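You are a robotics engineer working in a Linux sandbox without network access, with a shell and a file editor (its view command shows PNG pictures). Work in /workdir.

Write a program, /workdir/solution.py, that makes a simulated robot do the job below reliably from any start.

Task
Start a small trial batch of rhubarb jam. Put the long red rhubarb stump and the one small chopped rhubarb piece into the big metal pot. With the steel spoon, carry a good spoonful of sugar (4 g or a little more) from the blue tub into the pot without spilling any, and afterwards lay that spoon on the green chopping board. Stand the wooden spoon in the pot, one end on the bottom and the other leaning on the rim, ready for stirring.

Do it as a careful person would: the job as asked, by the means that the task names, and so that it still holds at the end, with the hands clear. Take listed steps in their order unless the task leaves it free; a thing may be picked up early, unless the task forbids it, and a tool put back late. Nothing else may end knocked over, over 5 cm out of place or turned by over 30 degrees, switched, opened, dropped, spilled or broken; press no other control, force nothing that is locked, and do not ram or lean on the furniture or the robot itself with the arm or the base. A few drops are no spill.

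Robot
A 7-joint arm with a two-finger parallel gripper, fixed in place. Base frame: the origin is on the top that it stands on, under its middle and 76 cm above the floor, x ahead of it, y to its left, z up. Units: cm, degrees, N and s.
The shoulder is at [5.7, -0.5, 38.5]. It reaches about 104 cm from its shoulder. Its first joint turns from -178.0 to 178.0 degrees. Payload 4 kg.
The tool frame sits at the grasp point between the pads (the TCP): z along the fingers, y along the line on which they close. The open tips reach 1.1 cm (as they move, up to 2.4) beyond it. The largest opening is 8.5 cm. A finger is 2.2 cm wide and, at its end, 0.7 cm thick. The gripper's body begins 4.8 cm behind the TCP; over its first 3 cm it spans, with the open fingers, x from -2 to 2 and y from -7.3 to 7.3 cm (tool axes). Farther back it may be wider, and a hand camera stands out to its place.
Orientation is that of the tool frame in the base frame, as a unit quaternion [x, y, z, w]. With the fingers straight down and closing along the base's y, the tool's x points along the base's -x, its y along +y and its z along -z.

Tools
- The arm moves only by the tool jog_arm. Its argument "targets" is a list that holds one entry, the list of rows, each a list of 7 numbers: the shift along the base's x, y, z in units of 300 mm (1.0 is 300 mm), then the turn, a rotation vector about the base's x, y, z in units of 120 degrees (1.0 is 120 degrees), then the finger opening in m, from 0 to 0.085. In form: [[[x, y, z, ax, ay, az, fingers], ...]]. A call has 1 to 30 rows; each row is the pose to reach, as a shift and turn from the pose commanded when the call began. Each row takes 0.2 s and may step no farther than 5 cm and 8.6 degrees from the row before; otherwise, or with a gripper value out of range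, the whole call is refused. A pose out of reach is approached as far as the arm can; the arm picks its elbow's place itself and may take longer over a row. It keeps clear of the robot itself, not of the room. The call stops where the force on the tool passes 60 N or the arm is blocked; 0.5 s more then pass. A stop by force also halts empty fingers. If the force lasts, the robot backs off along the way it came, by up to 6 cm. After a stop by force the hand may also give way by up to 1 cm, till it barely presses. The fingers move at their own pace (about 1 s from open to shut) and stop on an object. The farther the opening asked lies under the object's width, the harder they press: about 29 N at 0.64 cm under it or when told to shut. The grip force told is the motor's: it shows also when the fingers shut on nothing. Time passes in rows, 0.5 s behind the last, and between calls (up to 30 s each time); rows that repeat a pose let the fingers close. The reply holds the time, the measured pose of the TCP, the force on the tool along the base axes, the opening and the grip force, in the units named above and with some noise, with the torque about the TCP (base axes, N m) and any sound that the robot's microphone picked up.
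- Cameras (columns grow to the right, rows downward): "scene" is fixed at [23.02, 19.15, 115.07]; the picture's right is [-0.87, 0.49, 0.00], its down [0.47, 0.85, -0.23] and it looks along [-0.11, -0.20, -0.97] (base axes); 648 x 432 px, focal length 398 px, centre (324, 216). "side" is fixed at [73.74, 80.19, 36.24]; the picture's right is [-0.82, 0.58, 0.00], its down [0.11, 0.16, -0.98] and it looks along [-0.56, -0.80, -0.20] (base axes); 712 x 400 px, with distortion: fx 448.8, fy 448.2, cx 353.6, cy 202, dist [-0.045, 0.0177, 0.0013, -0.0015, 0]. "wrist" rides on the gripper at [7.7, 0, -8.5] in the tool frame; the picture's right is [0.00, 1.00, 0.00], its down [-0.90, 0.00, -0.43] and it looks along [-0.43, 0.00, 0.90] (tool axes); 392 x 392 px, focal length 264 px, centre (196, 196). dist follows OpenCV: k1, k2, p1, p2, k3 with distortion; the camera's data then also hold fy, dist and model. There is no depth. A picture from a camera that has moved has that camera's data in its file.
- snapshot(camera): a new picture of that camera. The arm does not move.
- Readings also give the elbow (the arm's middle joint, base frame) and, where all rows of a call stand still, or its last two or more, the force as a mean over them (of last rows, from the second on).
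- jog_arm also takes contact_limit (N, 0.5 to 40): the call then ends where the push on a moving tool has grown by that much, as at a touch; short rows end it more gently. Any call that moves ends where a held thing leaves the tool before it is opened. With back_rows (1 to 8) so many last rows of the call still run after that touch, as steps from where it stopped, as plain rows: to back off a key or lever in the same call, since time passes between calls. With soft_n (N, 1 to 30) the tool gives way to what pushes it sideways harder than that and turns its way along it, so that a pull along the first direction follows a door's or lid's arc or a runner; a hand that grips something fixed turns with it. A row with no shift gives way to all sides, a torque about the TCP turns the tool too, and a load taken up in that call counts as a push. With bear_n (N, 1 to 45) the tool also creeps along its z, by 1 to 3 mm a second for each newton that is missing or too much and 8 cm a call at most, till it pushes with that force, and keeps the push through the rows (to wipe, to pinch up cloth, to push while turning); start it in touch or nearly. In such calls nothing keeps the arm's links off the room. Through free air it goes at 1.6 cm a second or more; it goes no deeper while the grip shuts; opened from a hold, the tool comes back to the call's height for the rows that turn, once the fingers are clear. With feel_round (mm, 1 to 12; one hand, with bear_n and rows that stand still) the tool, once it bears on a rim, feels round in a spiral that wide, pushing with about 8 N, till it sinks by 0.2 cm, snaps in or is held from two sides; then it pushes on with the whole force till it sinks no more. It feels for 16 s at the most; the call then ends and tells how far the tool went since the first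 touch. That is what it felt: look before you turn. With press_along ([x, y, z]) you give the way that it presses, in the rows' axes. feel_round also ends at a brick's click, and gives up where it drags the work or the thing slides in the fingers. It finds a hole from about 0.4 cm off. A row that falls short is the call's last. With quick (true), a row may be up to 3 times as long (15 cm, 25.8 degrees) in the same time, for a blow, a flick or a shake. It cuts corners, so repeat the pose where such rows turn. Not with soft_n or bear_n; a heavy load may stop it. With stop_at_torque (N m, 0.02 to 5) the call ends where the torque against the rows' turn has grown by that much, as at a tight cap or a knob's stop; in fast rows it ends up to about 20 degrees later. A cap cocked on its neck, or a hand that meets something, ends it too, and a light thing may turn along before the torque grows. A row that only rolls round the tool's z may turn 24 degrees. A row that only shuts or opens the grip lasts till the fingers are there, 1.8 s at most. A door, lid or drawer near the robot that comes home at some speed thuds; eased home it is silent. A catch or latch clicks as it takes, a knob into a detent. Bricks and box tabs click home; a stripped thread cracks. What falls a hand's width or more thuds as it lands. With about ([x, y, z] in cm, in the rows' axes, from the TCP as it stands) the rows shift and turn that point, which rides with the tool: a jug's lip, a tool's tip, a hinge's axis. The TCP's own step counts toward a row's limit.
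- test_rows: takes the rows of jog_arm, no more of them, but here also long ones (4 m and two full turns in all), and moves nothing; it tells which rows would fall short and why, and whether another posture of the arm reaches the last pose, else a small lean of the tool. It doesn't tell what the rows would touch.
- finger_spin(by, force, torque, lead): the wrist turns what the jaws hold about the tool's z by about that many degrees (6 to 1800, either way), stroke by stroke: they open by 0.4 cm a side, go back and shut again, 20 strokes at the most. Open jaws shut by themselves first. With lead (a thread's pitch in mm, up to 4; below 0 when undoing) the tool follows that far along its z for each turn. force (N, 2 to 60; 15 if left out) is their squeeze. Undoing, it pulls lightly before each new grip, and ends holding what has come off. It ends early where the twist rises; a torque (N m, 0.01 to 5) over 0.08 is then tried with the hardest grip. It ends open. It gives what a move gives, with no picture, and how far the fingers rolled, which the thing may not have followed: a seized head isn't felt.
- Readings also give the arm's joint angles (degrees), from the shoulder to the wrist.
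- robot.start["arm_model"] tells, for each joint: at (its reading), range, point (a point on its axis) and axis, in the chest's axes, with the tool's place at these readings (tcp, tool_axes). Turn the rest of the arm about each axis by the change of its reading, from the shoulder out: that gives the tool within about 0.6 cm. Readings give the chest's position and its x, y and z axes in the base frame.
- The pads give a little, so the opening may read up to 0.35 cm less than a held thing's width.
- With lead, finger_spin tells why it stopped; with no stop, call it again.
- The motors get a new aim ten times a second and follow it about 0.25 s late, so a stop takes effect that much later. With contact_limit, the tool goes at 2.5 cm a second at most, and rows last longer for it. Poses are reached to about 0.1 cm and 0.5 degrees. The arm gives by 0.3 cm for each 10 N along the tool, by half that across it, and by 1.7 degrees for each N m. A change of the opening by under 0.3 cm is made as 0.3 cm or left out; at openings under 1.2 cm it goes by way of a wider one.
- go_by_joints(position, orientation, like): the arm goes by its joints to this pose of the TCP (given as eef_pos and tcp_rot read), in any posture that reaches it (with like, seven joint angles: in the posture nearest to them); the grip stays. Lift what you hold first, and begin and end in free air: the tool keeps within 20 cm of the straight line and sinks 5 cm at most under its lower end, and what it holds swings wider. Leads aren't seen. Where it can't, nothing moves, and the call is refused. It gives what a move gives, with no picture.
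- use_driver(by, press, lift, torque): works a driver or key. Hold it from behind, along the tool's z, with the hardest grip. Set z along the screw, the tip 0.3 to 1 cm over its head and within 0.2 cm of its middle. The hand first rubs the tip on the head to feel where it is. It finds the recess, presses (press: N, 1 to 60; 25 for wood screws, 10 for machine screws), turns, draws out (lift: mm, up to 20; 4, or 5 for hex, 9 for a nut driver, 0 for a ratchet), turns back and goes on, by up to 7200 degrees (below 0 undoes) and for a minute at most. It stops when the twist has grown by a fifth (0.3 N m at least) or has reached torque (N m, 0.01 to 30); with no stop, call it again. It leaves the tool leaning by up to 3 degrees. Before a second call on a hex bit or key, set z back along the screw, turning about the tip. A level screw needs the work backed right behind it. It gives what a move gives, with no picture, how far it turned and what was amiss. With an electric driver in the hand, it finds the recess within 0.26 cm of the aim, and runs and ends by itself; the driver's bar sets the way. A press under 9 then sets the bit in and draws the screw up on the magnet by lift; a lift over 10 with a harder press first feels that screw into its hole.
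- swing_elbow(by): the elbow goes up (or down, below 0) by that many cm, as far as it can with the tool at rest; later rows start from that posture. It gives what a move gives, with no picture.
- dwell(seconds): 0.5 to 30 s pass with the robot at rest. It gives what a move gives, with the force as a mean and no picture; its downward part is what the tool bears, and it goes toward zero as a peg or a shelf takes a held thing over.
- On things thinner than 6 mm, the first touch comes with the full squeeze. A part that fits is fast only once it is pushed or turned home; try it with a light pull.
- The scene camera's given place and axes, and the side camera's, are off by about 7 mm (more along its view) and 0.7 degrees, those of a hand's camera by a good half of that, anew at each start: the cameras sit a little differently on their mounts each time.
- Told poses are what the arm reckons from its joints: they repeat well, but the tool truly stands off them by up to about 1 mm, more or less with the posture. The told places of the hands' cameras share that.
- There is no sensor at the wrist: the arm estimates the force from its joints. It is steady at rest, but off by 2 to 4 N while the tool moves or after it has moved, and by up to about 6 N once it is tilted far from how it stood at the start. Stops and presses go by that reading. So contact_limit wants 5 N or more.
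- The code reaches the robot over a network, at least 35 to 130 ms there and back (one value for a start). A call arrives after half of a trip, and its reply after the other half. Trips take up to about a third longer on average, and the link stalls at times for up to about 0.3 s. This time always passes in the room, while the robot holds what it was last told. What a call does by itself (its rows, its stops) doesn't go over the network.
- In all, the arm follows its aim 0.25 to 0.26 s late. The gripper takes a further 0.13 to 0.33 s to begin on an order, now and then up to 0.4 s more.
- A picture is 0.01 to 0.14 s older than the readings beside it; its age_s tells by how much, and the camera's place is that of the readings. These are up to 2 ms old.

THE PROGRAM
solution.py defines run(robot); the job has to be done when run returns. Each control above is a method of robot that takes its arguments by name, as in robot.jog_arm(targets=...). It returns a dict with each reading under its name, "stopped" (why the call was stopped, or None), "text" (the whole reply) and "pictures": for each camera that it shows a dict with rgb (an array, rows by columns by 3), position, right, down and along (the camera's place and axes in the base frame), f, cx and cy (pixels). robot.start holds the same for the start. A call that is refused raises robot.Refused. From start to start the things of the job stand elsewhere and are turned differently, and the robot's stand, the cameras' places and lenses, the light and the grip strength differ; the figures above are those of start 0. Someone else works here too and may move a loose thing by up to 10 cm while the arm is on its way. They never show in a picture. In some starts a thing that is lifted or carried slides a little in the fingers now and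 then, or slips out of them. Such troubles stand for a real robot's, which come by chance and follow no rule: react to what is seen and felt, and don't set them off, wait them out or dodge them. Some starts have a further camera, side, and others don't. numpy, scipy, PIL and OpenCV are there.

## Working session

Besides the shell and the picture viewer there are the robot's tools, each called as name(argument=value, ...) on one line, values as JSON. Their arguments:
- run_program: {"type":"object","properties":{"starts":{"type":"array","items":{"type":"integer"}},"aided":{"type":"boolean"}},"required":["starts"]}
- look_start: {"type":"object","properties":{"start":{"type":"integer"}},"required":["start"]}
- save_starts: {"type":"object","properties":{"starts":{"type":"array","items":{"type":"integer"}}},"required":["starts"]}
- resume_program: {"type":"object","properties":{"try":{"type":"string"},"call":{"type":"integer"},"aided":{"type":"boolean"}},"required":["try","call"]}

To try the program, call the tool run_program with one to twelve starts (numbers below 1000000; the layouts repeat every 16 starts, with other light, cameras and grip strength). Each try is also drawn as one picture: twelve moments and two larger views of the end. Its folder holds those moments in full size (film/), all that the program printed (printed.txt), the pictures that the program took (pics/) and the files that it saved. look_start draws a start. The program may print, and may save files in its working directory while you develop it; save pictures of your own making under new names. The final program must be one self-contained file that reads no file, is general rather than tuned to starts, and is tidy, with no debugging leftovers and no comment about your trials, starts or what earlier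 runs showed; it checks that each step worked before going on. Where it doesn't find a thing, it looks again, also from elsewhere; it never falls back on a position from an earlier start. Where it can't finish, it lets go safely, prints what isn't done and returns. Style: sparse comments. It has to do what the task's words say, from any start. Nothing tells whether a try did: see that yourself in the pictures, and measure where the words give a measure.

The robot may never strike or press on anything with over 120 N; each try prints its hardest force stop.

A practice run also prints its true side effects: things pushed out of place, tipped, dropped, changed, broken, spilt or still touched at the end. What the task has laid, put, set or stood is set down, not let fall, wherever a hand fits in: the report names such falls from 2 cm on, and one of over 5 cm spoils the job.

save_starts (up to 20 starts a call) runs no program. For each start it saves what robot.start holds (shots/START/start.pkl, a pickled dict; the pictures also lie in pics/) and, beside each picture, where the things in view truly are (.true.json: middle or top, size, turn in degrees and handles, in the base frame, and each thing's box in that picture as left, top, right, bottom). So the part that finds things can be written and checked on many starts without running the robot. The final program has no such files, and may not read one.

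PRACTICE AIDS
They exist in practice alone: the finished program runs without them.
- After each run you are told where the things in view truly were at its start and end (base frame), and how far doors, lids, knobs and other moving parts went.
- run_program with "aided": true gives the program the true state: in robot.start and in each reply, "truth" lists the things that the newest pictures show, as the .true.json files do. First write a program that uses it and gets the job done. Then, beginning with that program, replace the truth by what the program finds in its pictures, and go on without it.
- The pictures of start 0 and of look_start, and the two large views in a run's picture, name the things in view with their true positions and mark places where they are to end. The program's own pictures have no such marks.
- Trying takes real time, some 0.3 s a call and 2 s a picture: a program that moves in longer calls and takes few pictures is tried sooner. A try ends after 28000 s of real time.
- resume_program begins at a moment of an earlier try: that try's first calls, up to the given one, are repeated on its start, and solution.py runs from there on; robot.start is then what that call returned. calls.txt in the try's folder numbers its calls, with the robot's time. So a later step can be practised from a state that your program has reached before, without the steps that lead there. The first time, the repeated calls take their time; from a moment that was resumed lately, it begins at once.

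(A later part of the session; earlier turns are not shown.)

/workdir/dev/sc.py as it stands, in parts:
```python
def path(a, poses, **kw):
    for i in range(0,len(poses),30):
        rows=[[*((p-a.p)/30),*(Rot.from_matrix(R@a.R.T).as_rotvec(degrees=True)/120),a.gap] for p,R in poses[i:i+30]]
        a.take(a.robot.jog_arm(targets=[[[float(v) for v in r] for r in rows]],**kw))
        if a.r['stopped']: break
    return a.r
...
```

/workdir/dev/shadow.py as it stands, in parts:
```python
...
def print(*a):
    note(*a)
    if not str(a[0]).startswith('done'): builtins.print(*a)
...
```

```bash
cd /workdir; md5sum solution.py dev/final_055.py; wc -l solution.py; python3 -c "import solution; print('ok')"
```

```text
c41acb1c972b94f9ac895ebb5edff5f9  solution.py
c41acb1c972b94f9ac895ebb5edff5f9  dev/final_055.py
1588 solution.py
ok
```

run_program(starts=[3008,3009,3010,3011,3012,3013,3015,3017,3019,3020])

```text
start 3008: the program ran to its end; ended at 326 s after 158 calls; force stops 0; side effects: none; picture: runs/056_start3008/film.png
truly, at the start (base frame, cm): rhubarb stump middle [40.0, 18.3, 1.7], turned -76.0 degrees; stock pot middle [33.0, -14.0, 8.0], turned -45.0 degrees; rhubarb piece middle [32.2, 24.3, 1.6], turned -55.0 degrees; spoon middle [-4.0, 26.6, 0.9], turned -90.0 degrees; sugar tub middle [18.0, -30.0, 7.3], turned -90.0 degrees; chopping board middle [32.6, 27.9, 0.4], turned -89.0 degrees; wooden spoon middle [32.0, 8.0, 0.8], turned 0.0 degrees; pot top [33.0, -14.0, 0.5], turned -45.0 degrees; rhubarb stalk middle [29.8, 53.7, 20.2], turned -89.0 degrees
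truly, at the end (base frame, cm): rhubarb stump middle [31.4, -12.4, 1.4], turned 162.0 degrees; stock pot middle [33.0, -14.0, 8.0], turned -45.0 degrees; rhubarb piece middle [34.6, -10.6, 1.3], turned -113.0 degrees; spoon middle [37.5, 27.9, 1.7], turned 91.0 degrees; sugar tub middle [18.0, -30.0, 7.3], turned -90.0 degrees; chopping board middle [32.7, 27.9, 0.4], turned -88.0 degrees; wooden spoon middle [33.1, -9.6, 10.7], turned -90.0 degrees
truly, parts that move: shutter button slides from 0 (shut) to 2 (open) mm: -0 at the start, -0 to -0 on the way, -0 at the end; bucket handle turns from 0 (shut) to 251 (open) degrees: -0 at the start, -0 to -0 on the way, -0 at the end
done: look over the table
done: put the rhubarb stump into the pot
done: put the rhubarb piece into the pot
about 4.9 g of sugar on the spoon
done: carry a spoonful of sugar into the pot
done: lay the steel spoon on the board
done: stand the wooden spoon in the pot

start 3009: the program ran to its end; ended at 377 s after 177 calls; force stops 0; side effects: none; picture: runs/056_start3009/film.png
truly, at the start (base frame, cm): rhubarb stump middle [40.0, 28.3, 1.7], turned -76.0 degrees; stock pot middle [33.0, -4.0, 8.0], turned -45.0 degrees; rhubarb piece middle [32.2, 34.3, 1.6], turned -55.0 degrees; spoon middle [5.4, 27.1, 0.9], turned 71.0 degrees; sugar tub middle [18.0, -20.0, 7.3], turned -90.0 degrees; chopping board middle [32.6, 37.9, 0.4], turned -89.0 degrees; wooden spoon middle [32.0, 18.0, 0.8], turned 0.0 degrees; pot top [33.0, -4.0, 0.5], turned -45.0 degrees; rhubarb stalk middle [22.1, 67.8, 26.8], turned -81.0 degrees; rhubarb stalk middle [29.8, 63.7, 20.2], turned -89.0 degrees; rhubarb stalk middle [20.4, 65.2, 19.9], turned -140.0 degrees
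truly, at the end (base frame, cm): rhubarb stump middle [31.0, -5.5, 1.4], turned -117.0 degrees; stock pot middle [33.0, -4.0, 8.0], turned -45.0 degrees; rhubarb piece middle [36.0, -2.5, 1.3], turned -160.0 degrees; spoon middle [37.1, 38.0, 1.7], turned 92.0 degrees; sugar tub middle [18.0, -20.0, 7.3], turned -90.0 degrees; chopping board middle [32.6, 37.9, 0.4], turned -89.0 degrees; wooden spoon middle [30.0, -1.1, 10.5], turned -45.0 degrees; pot top [33.0, -4.0, 0.5], turned -45.0 degrees
truly, parts that move: shutter button slides from 0 (shut) to 2 (open) mm: -0 at the start, -0 to -0 on the way, -0 at the end; bucket handle turns from 0 (shut) to 251 (open) degrees: -0 at the start, -0 to -0 on the way, -0 at the end
done: look over the table
done: put the rhubarb stump into the pot
done: put the rhubarb piece into the pot
about 5.6 g of sugar on the spoon
done: carry a spoonful of sugar into the pot
done: lay the steel spoon on the board
done: stand the wooden spoon in the pot

start 3010: the program ran to its end; ended at 415 s after 184 calls; force stops 0; side effects: none; picture: runs/056_start3010/film.png
truly, at the start (base frame, cm): rhubarb stump middle [40.0, 23.3, 1.7], turned -76.0 degrees; stock pot middle [33.0, -9.0, 8.0], turned -45.0 degrees; rhubarb piece middle [32.2, 29.3, 1.6], turned -55.0 degrees; spoon middle [5.0, 32.2, 0.9], turned -132.0 degrees; sugar tub middle [18.0, -25.0, 7.3], turned -90.0 degrees; chopping board middle [32.6, 32.9, 0.4], turned -89.0 degrees; wooden spoon middle [32.0, 13.0, 0.8], turned 0.0 degrees; pot top [33.0, -9.0, 0.5], turned -45.0 degrees
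truly, at the end (base frame, cm): rhubarb stump middle [31.3, -10.4, 1.4], turned -139.0 degrees; stock pot middle [33.0, -9.0, 8.0], turned -45.0 degrees; rhubarb piece middle [31.4, -6.0, 1.3], turned -80.0 degrees; spoon middle [37.4, 32.6, 1.7], turned 92.0 degrees; sugar tub middle [18.0, -25.0, 7.3], turned -90.0 degrees; chopping board middle [32.6, 32.8, 0.4], turned -89.0 degrees; wooden spoon middle [31.4, -10.8, 9.8], turned 45.0 degrees; pot top [33.0, -9.0, 0.5], turned -45.0 degrees
truly, parts that move: shutter button slides from 0 (shut) to 2 (open) mm: -0 at the start, -0 to -0 on the way, -0 at the end
done: look over the table
done: put the rhubarb stump into the pot
done: put the rhubarb piece into the pot
about 4.5 g of sugar on the spoon
about 5.4 g of sugar on the spoon
done: carry a spoonful of sugar into the pot
done: lay the steel spoon on the board
done: stand the wooden spoon in the pot

start 3011: the program ran to its end; ended at 379 s after 180 calls; force stops 0; side effects: none; picture: runs/056_start3011/film.png
truly, at the start (base frame, cm): rhubarb stump middle [40.0, 23.3, 1.7], turned -76.0 degrees; stock pot middle [33.0, -9.0, 8.0], turned -45.0 degrees; rhubarb piece middle [32.2, 29.3, 1.6], turned -55.0 degrees; spoon middle [6.2, 27.6, 0.9], turned -83.0 degrees; sugar tub middle [18.0, -25.0, 7.3], turned -90.0 degrees; chopping board middle [32.6, 32.9, 0.4], turned -89.0 degrees; wooden spoon middle [32.0, 13.0, 0.8], turned 0.0 degrees; pot top [33.0, -9.0, 0.5], turned -45.0 degrees
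truly, at the end (base frame, cm): rhubarb stump middle [31.4, -10.5, 1.4], turned -137.0 degrees; stock pot middle [33.0, -9.0, 8.0], turned -45.0 degrees; rhubarb piece middle [31.4, -6.0, 1.3], turned -60.0 degrees; spoon middle [37.7, 33.6, 1.7], turned 93.0 degrees; sugar tub middle [18.0, -25.0, 7.3], turned -90.0 degrees; chopping board middle [33.0, 33.3, 0.4], turned -87.0 degrees; wooden spoon middle [30.5, -13.6, 11.0], turned 60.0 degrees; pot top [33.0, -9.0, 0.5], turned -45.0 degrees
truly, parts that move: shutter button slides from 0 (shut) to 2 (open) mm: -0 at the start, -0 to -0 on the way, -0 at the end
done: look over the table
done: put the rhubarb stump into the pot
done: put the rhubarb piece into the pot
about 5.9 g of sugar on the spoon
done: carry a spoonful of sugar into the pot
done: lay the steel spoon on the board
done: stand the wooden spoon in the pot

start 3012: the program ran to its end; ended at 337 s after 155 calls; force stops 0; side effects: none; picture: runs/056_start3012/film.png
truly, at the start (base frame, cm): rhubarb stump middle [16.7, 40.0, 1.7], turned 14.0 degrees; stock pot middle [49.0, 33.0, 8.0], turned 45.0 degrees; rhubarb piece middle [10.7, 32.2, 1.6], turned 35.0 degrees; spoon middle [22.9, 1.4, 0.9], turned -175.0 degrees; sugar tub middle [65.0, 18.0, 7.3], turned 0.0 degrees; chopping board middle [7.1, 32.6, 0.4], turned 1.0 degrees; wooden spoon middle [27.0, 32.0, 0.8], turned 90.0 degrees; pot top [49.0, 33.0, 0.5], turned 45.0 degrees
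truly, at the end (base frame, cm): rhubarb stump middle [47.4, 31.4, 1.4], turned -120.0 degrees; stock pot middle [49.0, 33.0, 8.0], turned 45.0 degrees; rhubarb piece middle [46.1, 34.2, 1.3], turned -40.0 degrees; spoon middle [6.5, 34.9, 1.7], turned 167.0 degrees; sugar tub middle [65.0, 18.0, 7.3], turned 0.0 degrees; chopping board middle [6.6, 33.2, 0.4], turned 2.0 degrees; wooden spoon middle [46.0, 35.9, 10.5], turned -45.0 degrees
done: look over the table
done: put the rhubarb stump into the pot
done: put the rhubarb piece into the pot
about 6.9 g of sugar on the spoon
done: carry a spoonful of sugar into the pot
done: lay the steel spoon on the board
done: stand the wooden spoon in the pot

start 3013: the program ran to its end; ended at 384 s after 176 calls; force stops 0; side effects: none; picture: runs/056_start3013/film.png
truly, at the start (base frame, cm): rhubarb stump middle [40.0, 23.3, 1.7], turned -76.0 degrees; stock pot middle [33.0, -9.0, 8.0], turned -45.0 degrees; rhubarb piece middle [32.2, 29.3, 1.6], turned -55.0 degrees; spoon middle [10.9, 34.5, 0.9], turned 80.0 degrees; sugar tub middle [18.0, -25.0, 7.3], turned -90.0 degrees; chopping board middle [32.6, 32.9, 0.4], turned -89.0 degrees; wooden spoon middle [32.0, 13.0, 0.8], turned 0.0 degrees; pot top [33.0, -9.0, 0.5], turned -45.0 degrees
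truly, at the end (base frame, cm): rhubarb stump middle [31.4, -10.5, 1.4], turned -136.0 degrees; stock pot middle [33.0, -9.0, 8.0], turned -45.0 degrees; rhubarb piece middle [31.3, -5.8, 1.3], turned -80.0 degrees; spoon middle [34.6, 33.0, 1.7], turned 92.0 degrees; sugar tub middle [18.0, -25.0, 7.3], turned -90.0 degrees; chopping board middle [32.6, 32.9, 0.4], turned -89.0 degrees; wooden spoon middle [31.4, -10.8, 9.8], turned 44.0 degrees; pot top [33.0, -9.0, 0.5], turned -45.0 degrees
truly, parts that move: shutter button slides from 0 (shut) to 2 (open) mm: -0 at the start, -0 to -0 on the way, -0 at the end; bucket handle turns from 0 (shut) to 251 (open) degrees: -0 at the start, -0 to -0 on the way, -0 at the end
done: look over the table
done: put the rhubarb stump into the pot
done: put the rhubarb piece into the pot
about 6.0 g of sugar on the spoon
done: carry a spoonful of sugar into the pot
done: lay the steel spoon on the board
done: stand the wooden spoon in the pot

start 3015: the program ran to its end; ended at 364 s after 177 calls; force stops 0; side effects: none; picture: runs/056_start3015/film.png
truly, at the start (base frame, cm): rhubarb stump middle [40.0, 23.3, 1.7], turned -76.0 degrees; stock pot middle [33.0, -9.0, 8.0], turned -45.0 degrees; rhubarb piece middle [32.2, 29.3, 1.6], turned -55.0 degrees; spoon middle [-4.9, 36.8, 0.9], turned -160.0 degrees; sugar tub middle [18.0, -25.0, 7.3], turned -90.0 degrees; chopping board middle [32.6, 32.9, 0.4], turned -89.0 degrees; wooden spoon middle [32.0, 13.0, 0.8], turned 0.0 degrees; pot top [33.0, -9.0, 0.5], turned -45.0 degrees; rhubarb stalk middle [29.8, 58.7, 20.2], turned -89.0 degrees
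truly, at the end (base frame, cm): rhubarb stump middle [31.4, -10.6, 1.4], turned -137.0 degrees; stock pot middle [33.0, -9.0, 8.0], turned -45.0 degrees; rhubarb piece middle [31.2, -6.0, 1.3], turned -80.0 degrees; spoon middle [37.5, 32.9, 1.7], turned 92.0 degrees; sugar tub middle [18.0, -25.0, 7.3], turned -90.0 degrees; chopping board middle [32.6, 32.9, 0.4], turned -89.0 degrees; wooden spoon middle [30.8, -9.9, 9.8], turned 28.0 degrees; pot top [33.0, -9.0, 0.5], turned -45.0 degrees
truly, parts that move: shutter button slides from 0 (shut) to 2 (open) mm: -0 at the start, -0 to -0 on the way, -0 at the end; bucket handle turns from 0 (shut) to 251 (open) degrees: -0 at the start, -0 to -0 on the way, -0 at the end
done: look over the table
done: put the rhubarb stump into the pot
done: put the rhubarb piece into the pot
about 6.9 g of sugar on the spoon
done: carry a spoonful of sugar into the pot
done: lay the steel spoon on the board
done: stand the wooden spoon in the pot

start 3017: the program ran to its end; ended at 506 s after 229 calls; force stops 0; side effects: none; picture: runs/056_start3017/film.png
truly, at the start (base frame, cm): rhubarb stump middle [40.0, 23.3, 1.7], turned -76.0 degrees; stock pot middle [33.0, -9.0, 8.0], turned -45.0 degrees; rhubarb piece middle [32.2, 29.3, 1.6], turned -55.0 degrees; spoon middle [1.9, 38.2, 0.9], turned -11.0 degrees; sugar tub middle [18.0, -25.0, 7.3], turned -90.0 degrees; chopping board middle [32.6, 32.9, 0.4], turned -89.0 degrees; wooden spoon middle [32.0, 13.0, 0.8], turned 0.0 degrees; pot top [33.0, -9.0, 0.5], turned -45.0 degrees; rhubarb stalk middle [29.8, 58.7, 20.2], turned -89.0 degrees; rhubarb stalk middle [22.1, 62.8, 26.8], turned -81.0 degrees; rhubarb stalk middle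 [20.4, 60.2, 19.9], turned -140.0 degrees; rhubarb stalk middle [31.3, 67.0, 24.1], turned -28.0 degrees; rhubarb stalk middle [23.9, 58.9, 14.2], turned -85.0 degrees; rhubarb stalk middle [26.2, 67.6, 23.6], turned -17.0 degrees; rhubarb stalk middle [32.3, 66.1, 20.7], turned -71.0 degrees; rhubarb stalk middle [17.3, 64.8, 19.9], turned 171.0 degrees
truly, at the end (base frame, cm): rhubarb stump middle [31.3, -10.4, 1.4], turned -139.0 degrees; stock pot middle [33.0, -9.0, 8.0], turned -45.0 degrees; rhubarb piece middle [31.4, -5.9, 1.3], turned -80.0 degrees; spoon middle [37.4, 32.4, 1.7], turned 92.0 degrees; sugar tub middle [18.0, -25.0, 7.3], turned -90.0 degrees; chopping board middle [32.7, 32.9, 0.4], turned -88.0 degrees; wooden spoon middle [30.0, -5.8, 10.6], turned -45.0 degrees
truly, parts that move: shutter button slides from 0 (shut) to 2 (open) mm: -0 at the start, -0 to -0 on the way, -0 at the end; bucket handle turns from 0 (shut) to 251 (open) degrees: -0 at the start, -0 to -0 on the way, -0 at the end
done: look over the table
done: put the rhubarb stump into the pot
done: put the rhubarb piece into the pot
setback: the steel spoon slipped out of the fingers
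setback: the steel spoon slipped out of the fingers
about 4.5 g of sugar on the spoon
about 6.4 g of sugar on the spoon
done: carry a spoonful of sugar into the pot
done: lay the steel spoon on the board
setback: the wooden spoon slipped out of the fingers
done: stand the wooden spoon in the pot

start 3019: the program ran to its end; ended at 469 s after 202 calls; force stops 0; side effects: none; picture: runs/056_start3019/film.png
truly, at the start (base frame, cm): rhubarb stump middle [40.0, 23.3, 1.7], turned -76.0 degrees; stock pot middle [33.0, -9.0, 8.0], turned -45.0 degrees; rhubarb piece middle [32.2, 29.3, 1.6], turned -55.0 degrees; spoon middle [5.3, 28.3, 0.9], turned -37.0 degrees; sugar tub middle [18.0, -25.0, 7.3], turned -90.0 degrees; chopping board middle [32.6, 32.9, 0.4], turned -89.0 degrees; wooden spoon middle [32.0, 13.0, 0.8], turned 0.0 degrees; pot top [33.0, -9.0, 0.5], turned -45.0 degrees
truly, at the end (base frame, cm): rhubarb stump middle [31.1, -10.5, 1.4], turned -136.0 degrees; stock pot middle [33.0, -9.0, 8.0], turned -45.0 degrees; rhubarb piece middle [31.4, -5.9, 1.3], turned -60.0 degrees; spoon middle [37.5, 33.5, 1.7], turned 94.0 degrees; sugar tub middle [18.0, -25.0, 7.3], turned -90.0 degrees; chopping board middle [32.9, 33.3, 0.4], turned -87.0 degrees; wooden spoon middle [29.2, -10.1, 10.4], turned 15.0 degrees; pot top [33.0, -9.0, 0.5], turned -45.0 degrees
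truly, parts that move: shutter button slides from 0 (shut) to 2 (open) mm: -0 at the start, -0 to -0 on the way, -0 at the end
done: look over the table
done: put the rhubarb stump into the pot
done: put the rhubarb piece into the pot
about 5.7 g of sugar on the spoon
done: carry a spoonful of sugar into the pot
done: lay the steel spoon on the board
setback: the wooden spoon has been moved
setback: the wooden spoon slipped out of the fingers
done: stand the wooden spoon in the pot

start 3020: the program ran to its end; ended at 327 s after 159 calls; force stops 0; side effects: none; picture: runs/056_start3020/film.png
truly, at the start (base frame, cm): rhubarb stump middle [40.0, 28.3, 1.7], turned -76.0 degrees; stock pot middle [33.0, -4.0, 8.0], turned -45.0 degrees; rhubarb piece middle [32.2, 34.3, 1.6], turned -55.0 degrees; spoon middle [9.1, 33.7, 0.9], turned 163.0 degrees; sugar tub middle [18.0, -20.0, 7.3], turned -90.0 degrees; chopping board middle [32.6, 37.9, 0.4], turned -89.0 degrees; wooden spoon middle [32.0, 18.0, 0.8], turned 0.0 degrees; pot top [33.0, -4.0, 0.5], turned -45.0 degrees; rhubarb stalk middle [29.8, 63.7, 20.2], turned -89.0 degrees
truly, at the end (base frame, cm): rhubarb stump middle [31.2, -5.6, 1.4], turned -116.0 degrees; stock pot middle [33.0, -4.0, 8.0], turned -45.0 degrees; rhubarb piece middle [35.9, -2.4, 1.3], turned -140.0 degrees; spoon middle [37.4, 37.7, 1.7], turned 91.0 degrees; sugar tub middle [18.0, -20.0, 7.3], turned -90.0 degrees; chopping board middle [32.5, 37.8, 0.4], turned -89.0 degrees; wooden spoon middle [29.9, -0.9, 10.6], turned -45.0 degrees; pot top [33.0, -4.0, 0.5], turned -45.0 degrees
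truly, parts that move: shutter button slides from 0 (shut) to 2 (open) mm: -0 at the start, -0 to -0 on the way, -0 at the end
done: look over the table
done: put the rhubarb stump into the pot
done: put the rhubarb piece into the pot
about 5.5 g of sugar on the spoon
done: carry a spoonful of sugar into the pot
done: lay the steel spoon on the board
done: stand the wooden spoon in the pot
```

```bash
cd /workdir; ls runs/056_start3008 runs/056_start3008/film; cat dev/loaded2.py
```

```text
runs/056_start3008:
calls.txt
film
film.png
pics
printed.txt
solution.py

runs/056_start3008/film:
00_0s.png
01_19s.png
02_36s.png
03_54s.png
04_98s.png
05_117s.png
06_133s.png
07_157s.png
08_193s.png
09_232s.png
10_281s.png
11_326s.png
import glob,numpy as np,cv2,json,os,sys
def loaded(run):
    L=[l.split() for l in open(f'/workdir/runs/{run}/calls.txt')]
    L=[l for l in L if l and l[0].isdigit()]
    pics=sorted(glob.glob(f'/workdir/runs/{run}/pics/*_wrist.png'),key=lambda p:int(os.path.basename(p).split('_')[0]))
    snaps=[i for i,l in enumerate(L) if l[3]=='snapshot']
    if len(pics)==len(snaps)+1: pics=pics[1:]
    out=[]
    for i in range(5,len(L)):
        d=[float(L[j][1])-float(L[j-1][1]) for j in range(i-4,i)]
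        if L[i][3]=='snapshot' and all(L[j][3]=='jog_arm' for j in range(i-5,i)) and 5.5<d[0]<7.5 and 5.5<d[1]<7.5 and 3<d[2]<4.5:
            out.append((int(L[i][0]),pics[snaps.index(i)] if len(pics)==len(snaps) else None))
    return out,len(pics),len(snaps)
if __name__=='__main__':
    tiles=[]
    for run in sys.argv[1:]:
        o,a,b=loaded(run); print(run,[(k,os.path.basename(p)) for k,p in o],a,b)
        for k,p in o:
            if p:
                im=cv2.imread(p)[40:180,136:256]
                im=cv2.resize(im,None,fx=3,fy=3,interpolation=cv2.INTER_CUBIC)
                cv2.putText(im,f'{run[4:]} {k}',(5,20),0,0.6,(0,255,0),2)
                tiles.append(im)
    n=5
    while len(tiles)%n: tiles.append(0*tiles[0])
    cv2.imwrite('/workdir/pics/pick.png',np.vstack([np.hstack(tiles[i:i+n]) for i in range(0,len(tiles),n)]))
```

View /workdir/runs/056_start3008/film.png

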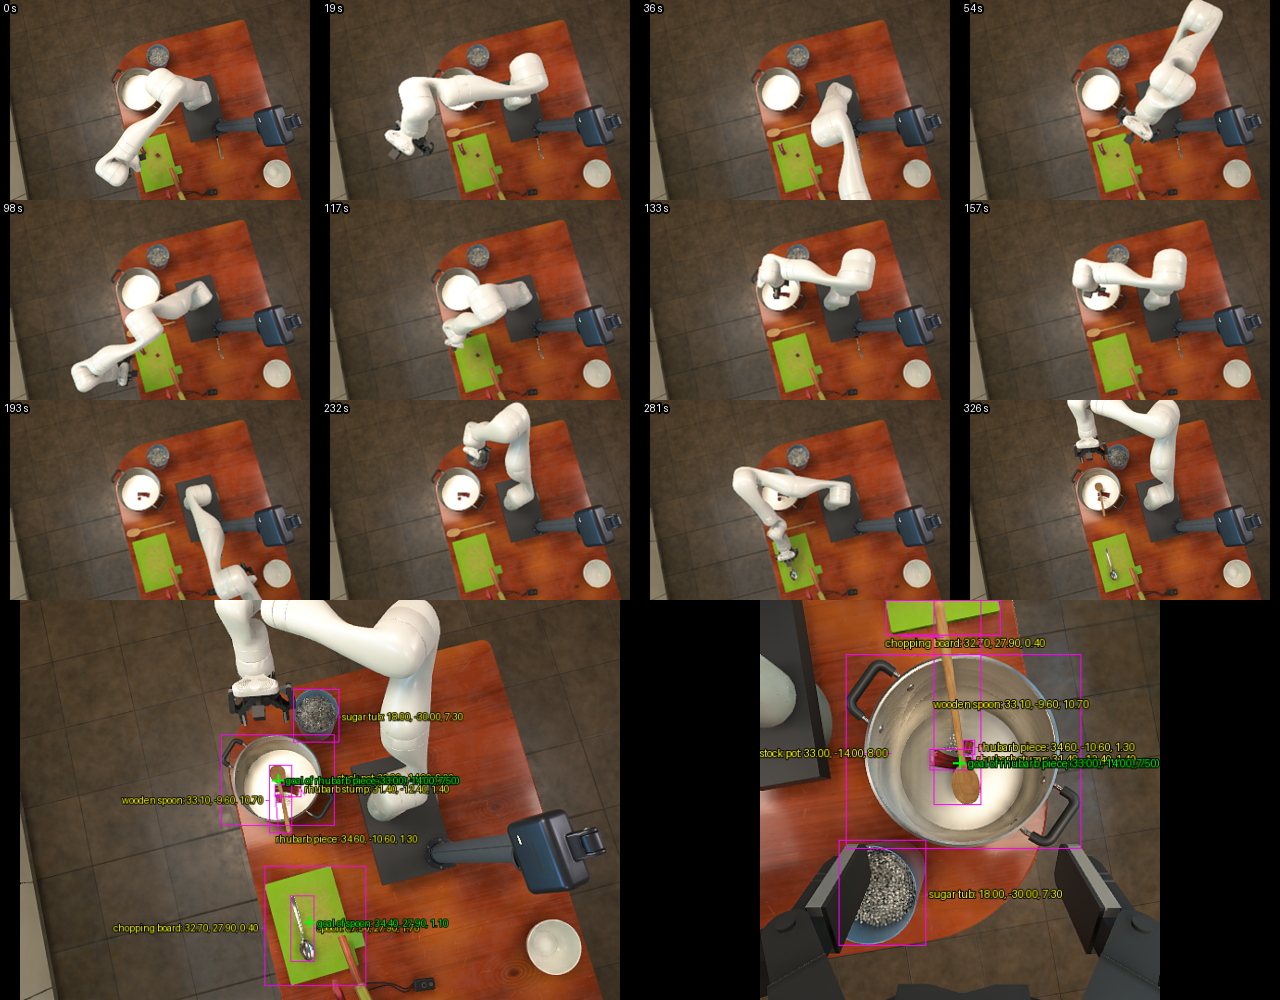

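```bash
cd /workdir; R=""; for s in 3008 3009 3010 3011 3012 3013 3015 3017 3019 3020; do R="$R 056_start$s"; done
python3 dev/loaded2.py $R
python3 - <<'E'
import cv2,glob,os,numpy as np
S=[3008,3009,3010,3011,3012,3013,3015,3017,3019,3020]
for name,ss in (('endA',S[1:4]),('endB',S[4:7]),('endC',S[7:])):
    rows=[]
    for s in ss:
        im=cv2.imread(f'runs/056_start{s}/film.png')[600:]
        cv2.putText(im,str(s),(640,30),0,0.9,(0,255,0),2)
        rows.append(im)
    cv2.imwrite(f'pics/{name}_056.png',np.vstack(rows))
t=[]
for s in S:
    p=sorted(glob.glob(f'runs/056_start{s}/pics/*_wrist.png'),key=lambda p:int(os.path.basename(p).split('_')[0]))[-1]
    im=cv2.imread(p); im=cv2.resize(im,(392,392))
    cv2.putText(im,str(s),(5,20),0,0.6,(0,255,0),2); t.append(im)
t+= [0*t[0]]*2
cv2.imwrite('pics/lastwrist_056.png',np.vstack([np.hstack(t[i:i+4]) for i in range(0,12,4)]))
E
```

```text
056_start3008 [(121, '147_wrist.png')] 48 48
056_start3009 [(137, '166_wrist.png')] 50 50
056_start3010 [(138, '169_wrist.png'), (145, '178_wrist.png')] 52 52
056_start3011 [(141, '169_wrist.png')] 50 50
056_start3012 [(117, '144_wrist.png')] 48 48
056_start3013 [(136, '166_wrist.png')] 50 50
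056_start3015 [(139, '168_wrist.png')] 50 50
056_start3017 [(165, '199_wrist.png'), (172, '207_wrist.png')] 61 61
056_start3019 [(121, '148_wrist.png')] 55 55
056_start3020 [(121, '149_wrist.png')] 48 48
```

View /workdir/pics/endA_056.png

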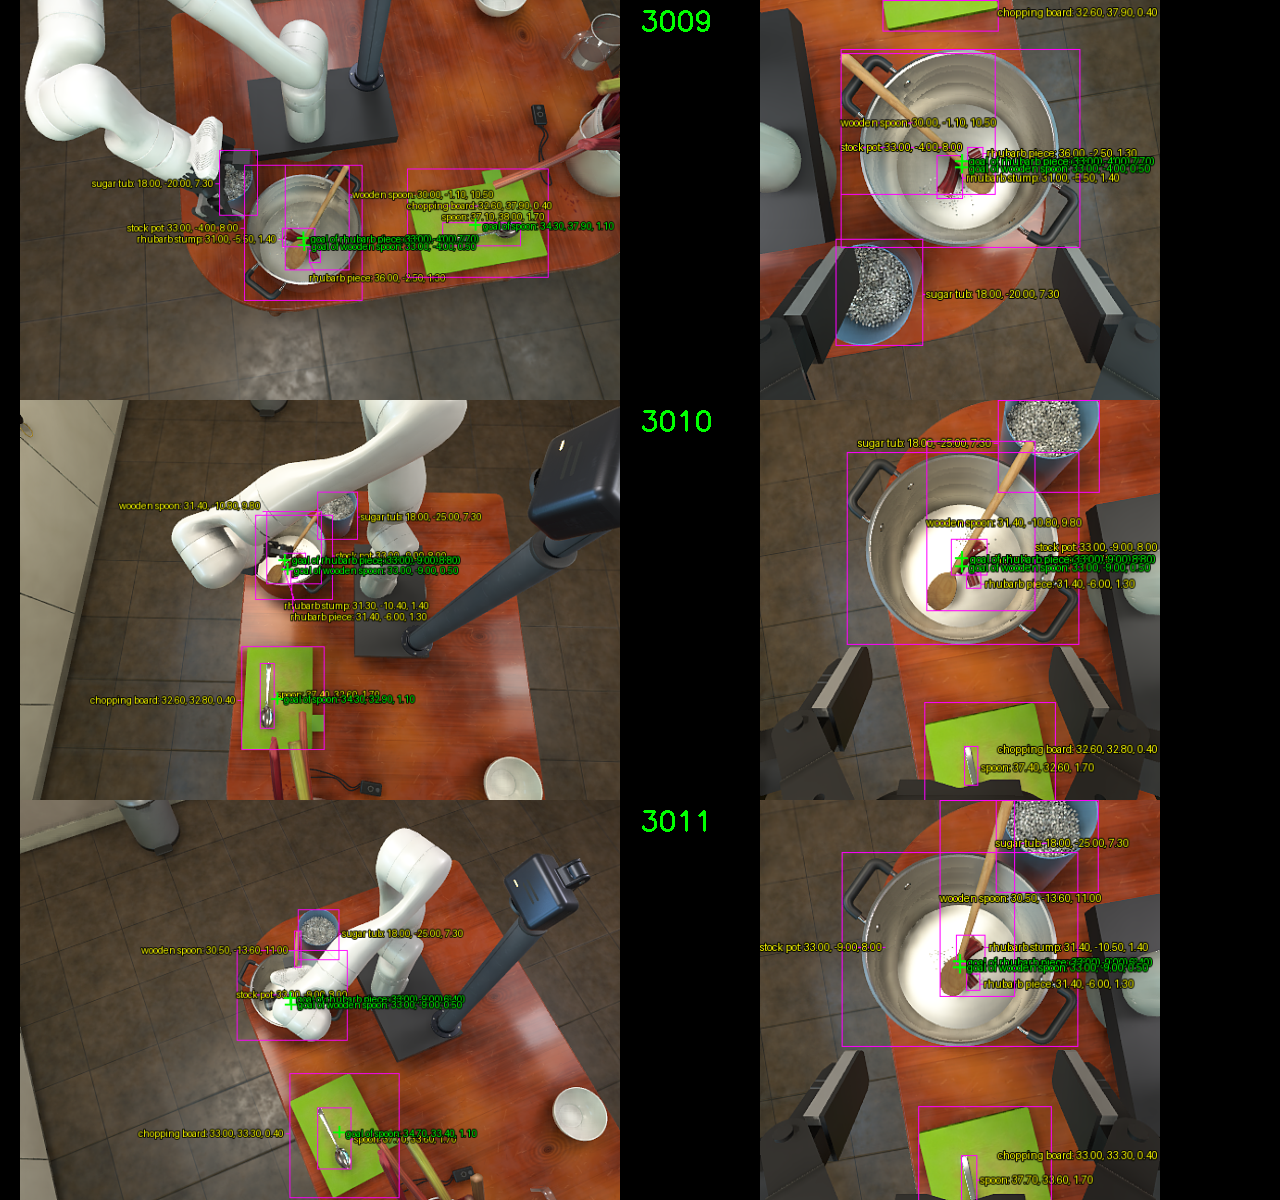

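View /workdir/pics/endB_056.png

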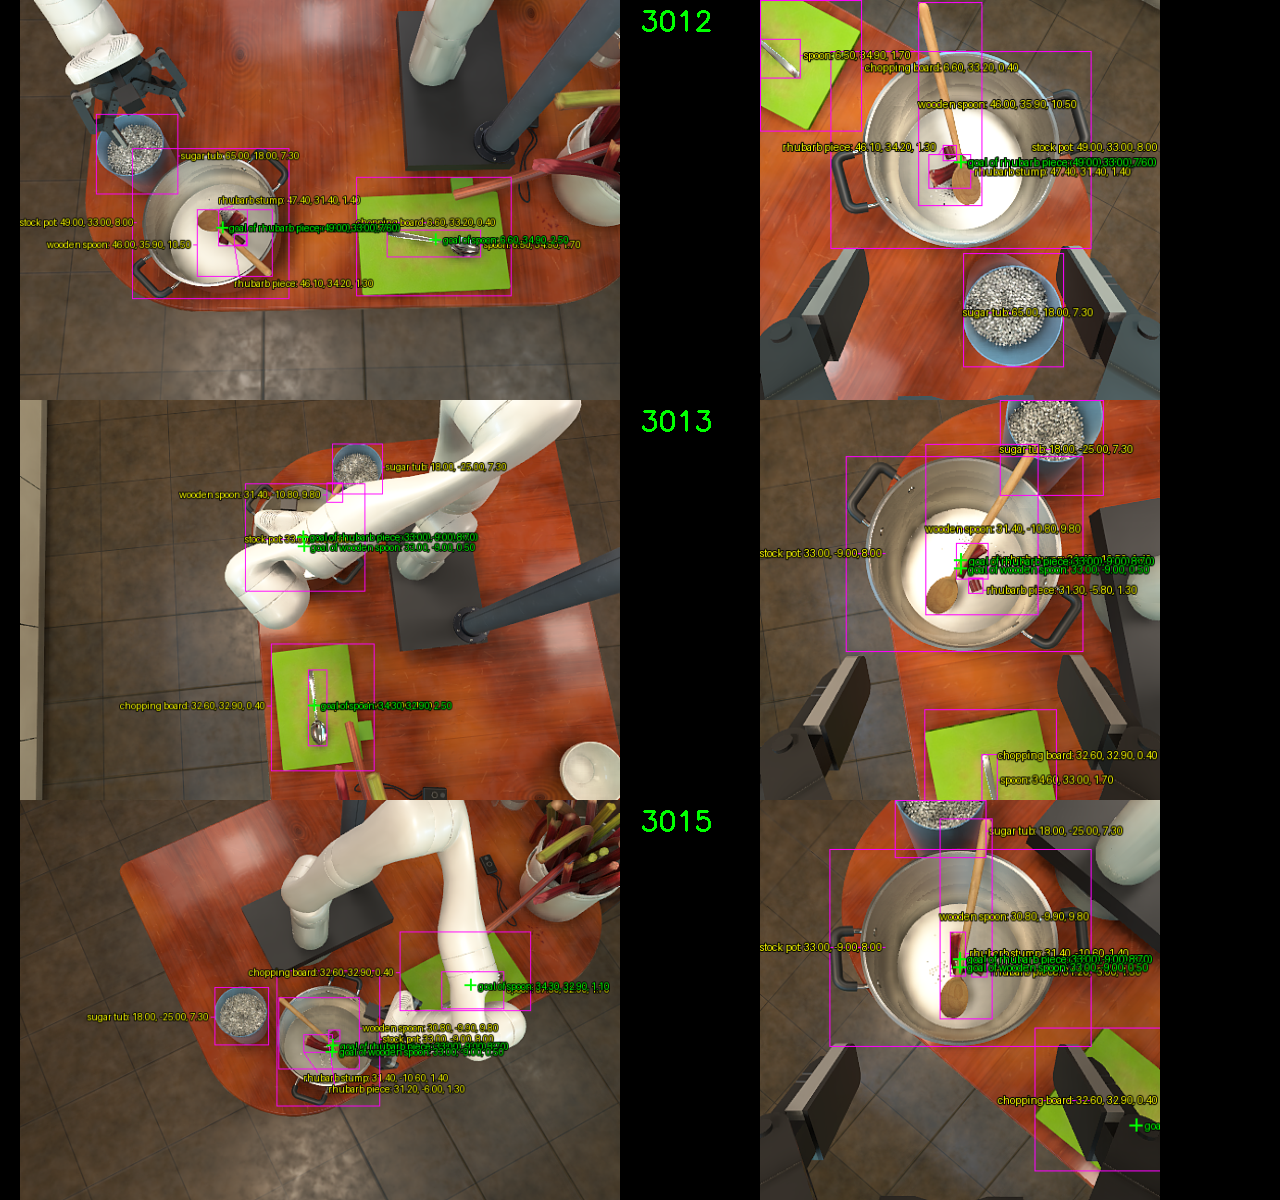

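View /workdir/pics/endC_056.png

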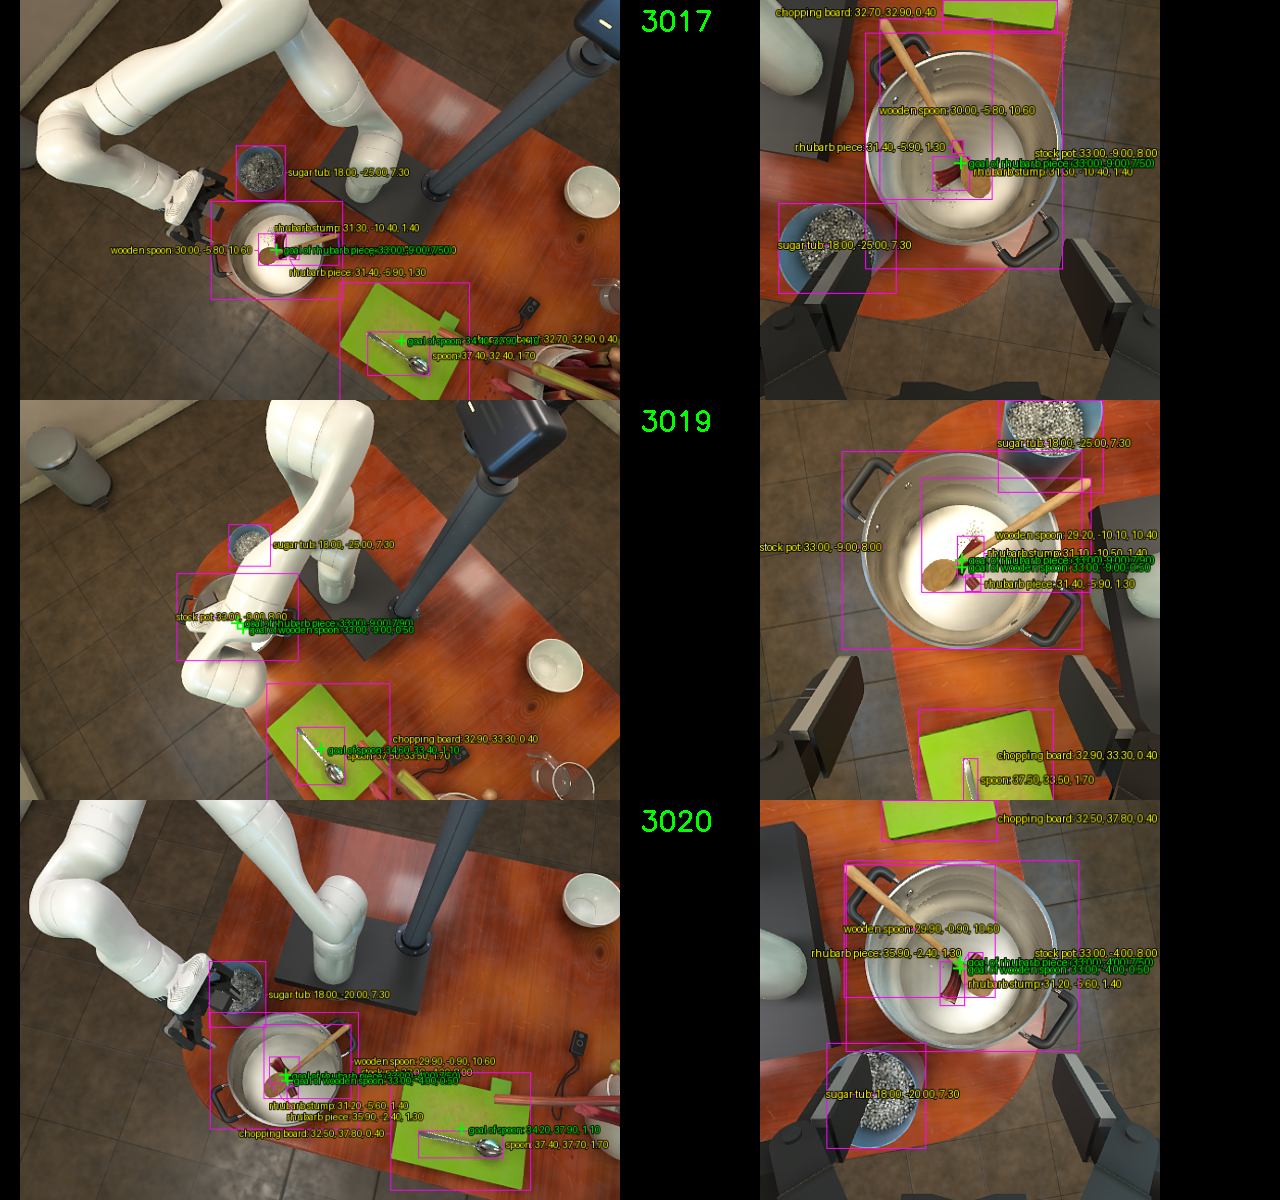

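View /workdir/pics/pick.png

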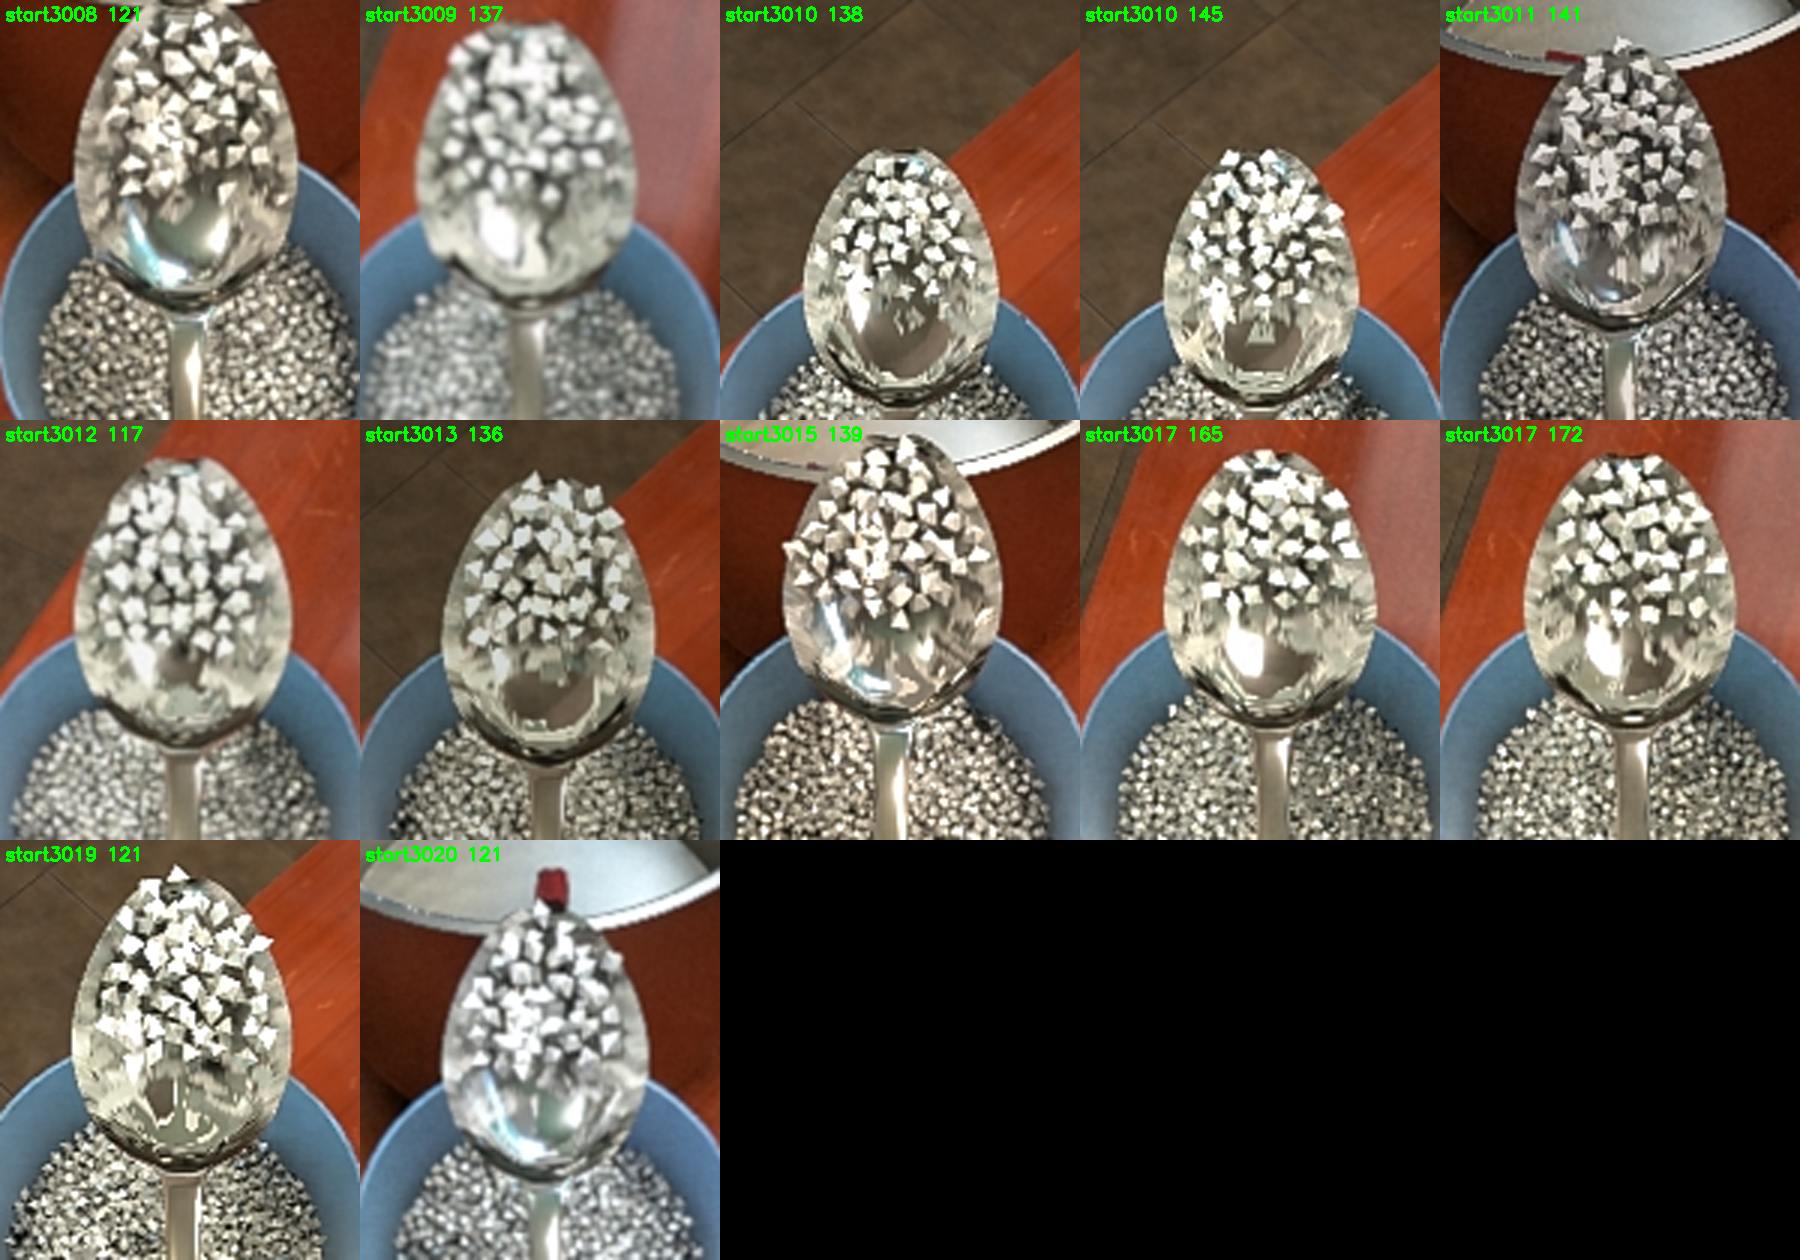

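```bash
cd /workdir; ls -t dev | head -40; ls -d runs/05[0-6]* ; ls runs/053* | head -20; cat runs/053_start*/printed.txt | head -30
```

```text
final_055.py
sv2.py
sv.py
final_054.py
mock.py
rolled_test.py
shadow.py
roll1.py
series2_test.py
sugar_lay_test.py
series_test.py
u13.py
u12.py
u11.py
u10.py
u9.py
u8.py
u7.py
u6.py
u5.py
sg3.py
weights.json
data_test.py
u4.py
level_test.py
u3.py
u2.py
u1.py
sg2.py
final_041.py
loaded2.py
walltest.py
t62.py
t61.py
t60.py
t59.py
t58.py
t57.py
t56.py
hs.py
runs/050_start188
runs/051_start188
runs/052_start189
runs/052_start190
runs/052_start191
runs/052_start192
runs/052_start193
runs/052_start194
runs/052_start195
runs/052_start196
runs/052_start197
runs/052_start198
runs/052_start199
runs/052_start200
runs/053_start201
runs/053_start202
runs/053_start203
runs/053_start204
runs/053_start205
runs/053_start206
runs/053_start207
runs/053_start208
runs/053_start209
runs/053_start210
runs/053_start211
runs/053_start212
runs/054_start1213
runs/054_start1214
runs/054_start1215
runs/054_start1216
runs/054_start2001
runs/054_start2002
runs/054_start2003
runs/054_start2004
runs/054_start2005
runs/054_start2007
runs/054_start2010
runs/054_start2012
runs/056_start3008
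runs/056_start3009
runs/056_start3010
runs/056_start3011
runs/056_start3012
runs/056_start3013
runs/056_start3015
runs/056_start3017
runs/056_start3019
runs/056_start3020
runs/053_start201:
calls.txt
film
film.png
log.pkl
pics
printed.txt
shadow.txt
solution.py

runs/053_start202:
calls.txt
film
film.png
log.pkl
pics
printed.txt
shadow.txt
solution.py

setback: the steel spoon has been moved
about 6.1 g of sugar on the spoon
over the pot 6.0
about 6.8 g of sugar on the spoon
over the pot 3.9
about 5.0 g of sugar on the spoon
over the pot 5.1
about 7.0 g of sugar on the spoon
over the pot 6.6
about 5.0 g of sugar on the spoon
over the pot 5.0
setback: the steel spoon has been moved
about 7.2 g of sugar on the spoon
over the pot 7.3
setback: the steel spoon slipped out of the fingers
setback: the steel spoon has been moved
about 5.5 g of sugar on the spoon
over the pot 5.3
about 6.2 g of sugar on the spoon
over the pot 6.7
setback: the steel spoon slipped out of the fingers
about 7.0 g of sugar on the spoon
over the pot 5.7
setback: the steel spoon slipped out of the fingers
about 5.3 g of sugar on the spoon
over the pot 5.4
setback: the steel spoon slipped out of the fingers
setback: the steel spoon slipped out of the fingers
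setback: the steel spoon slipped out of the fingers
about 6.7 g of sugar on the spoon
```

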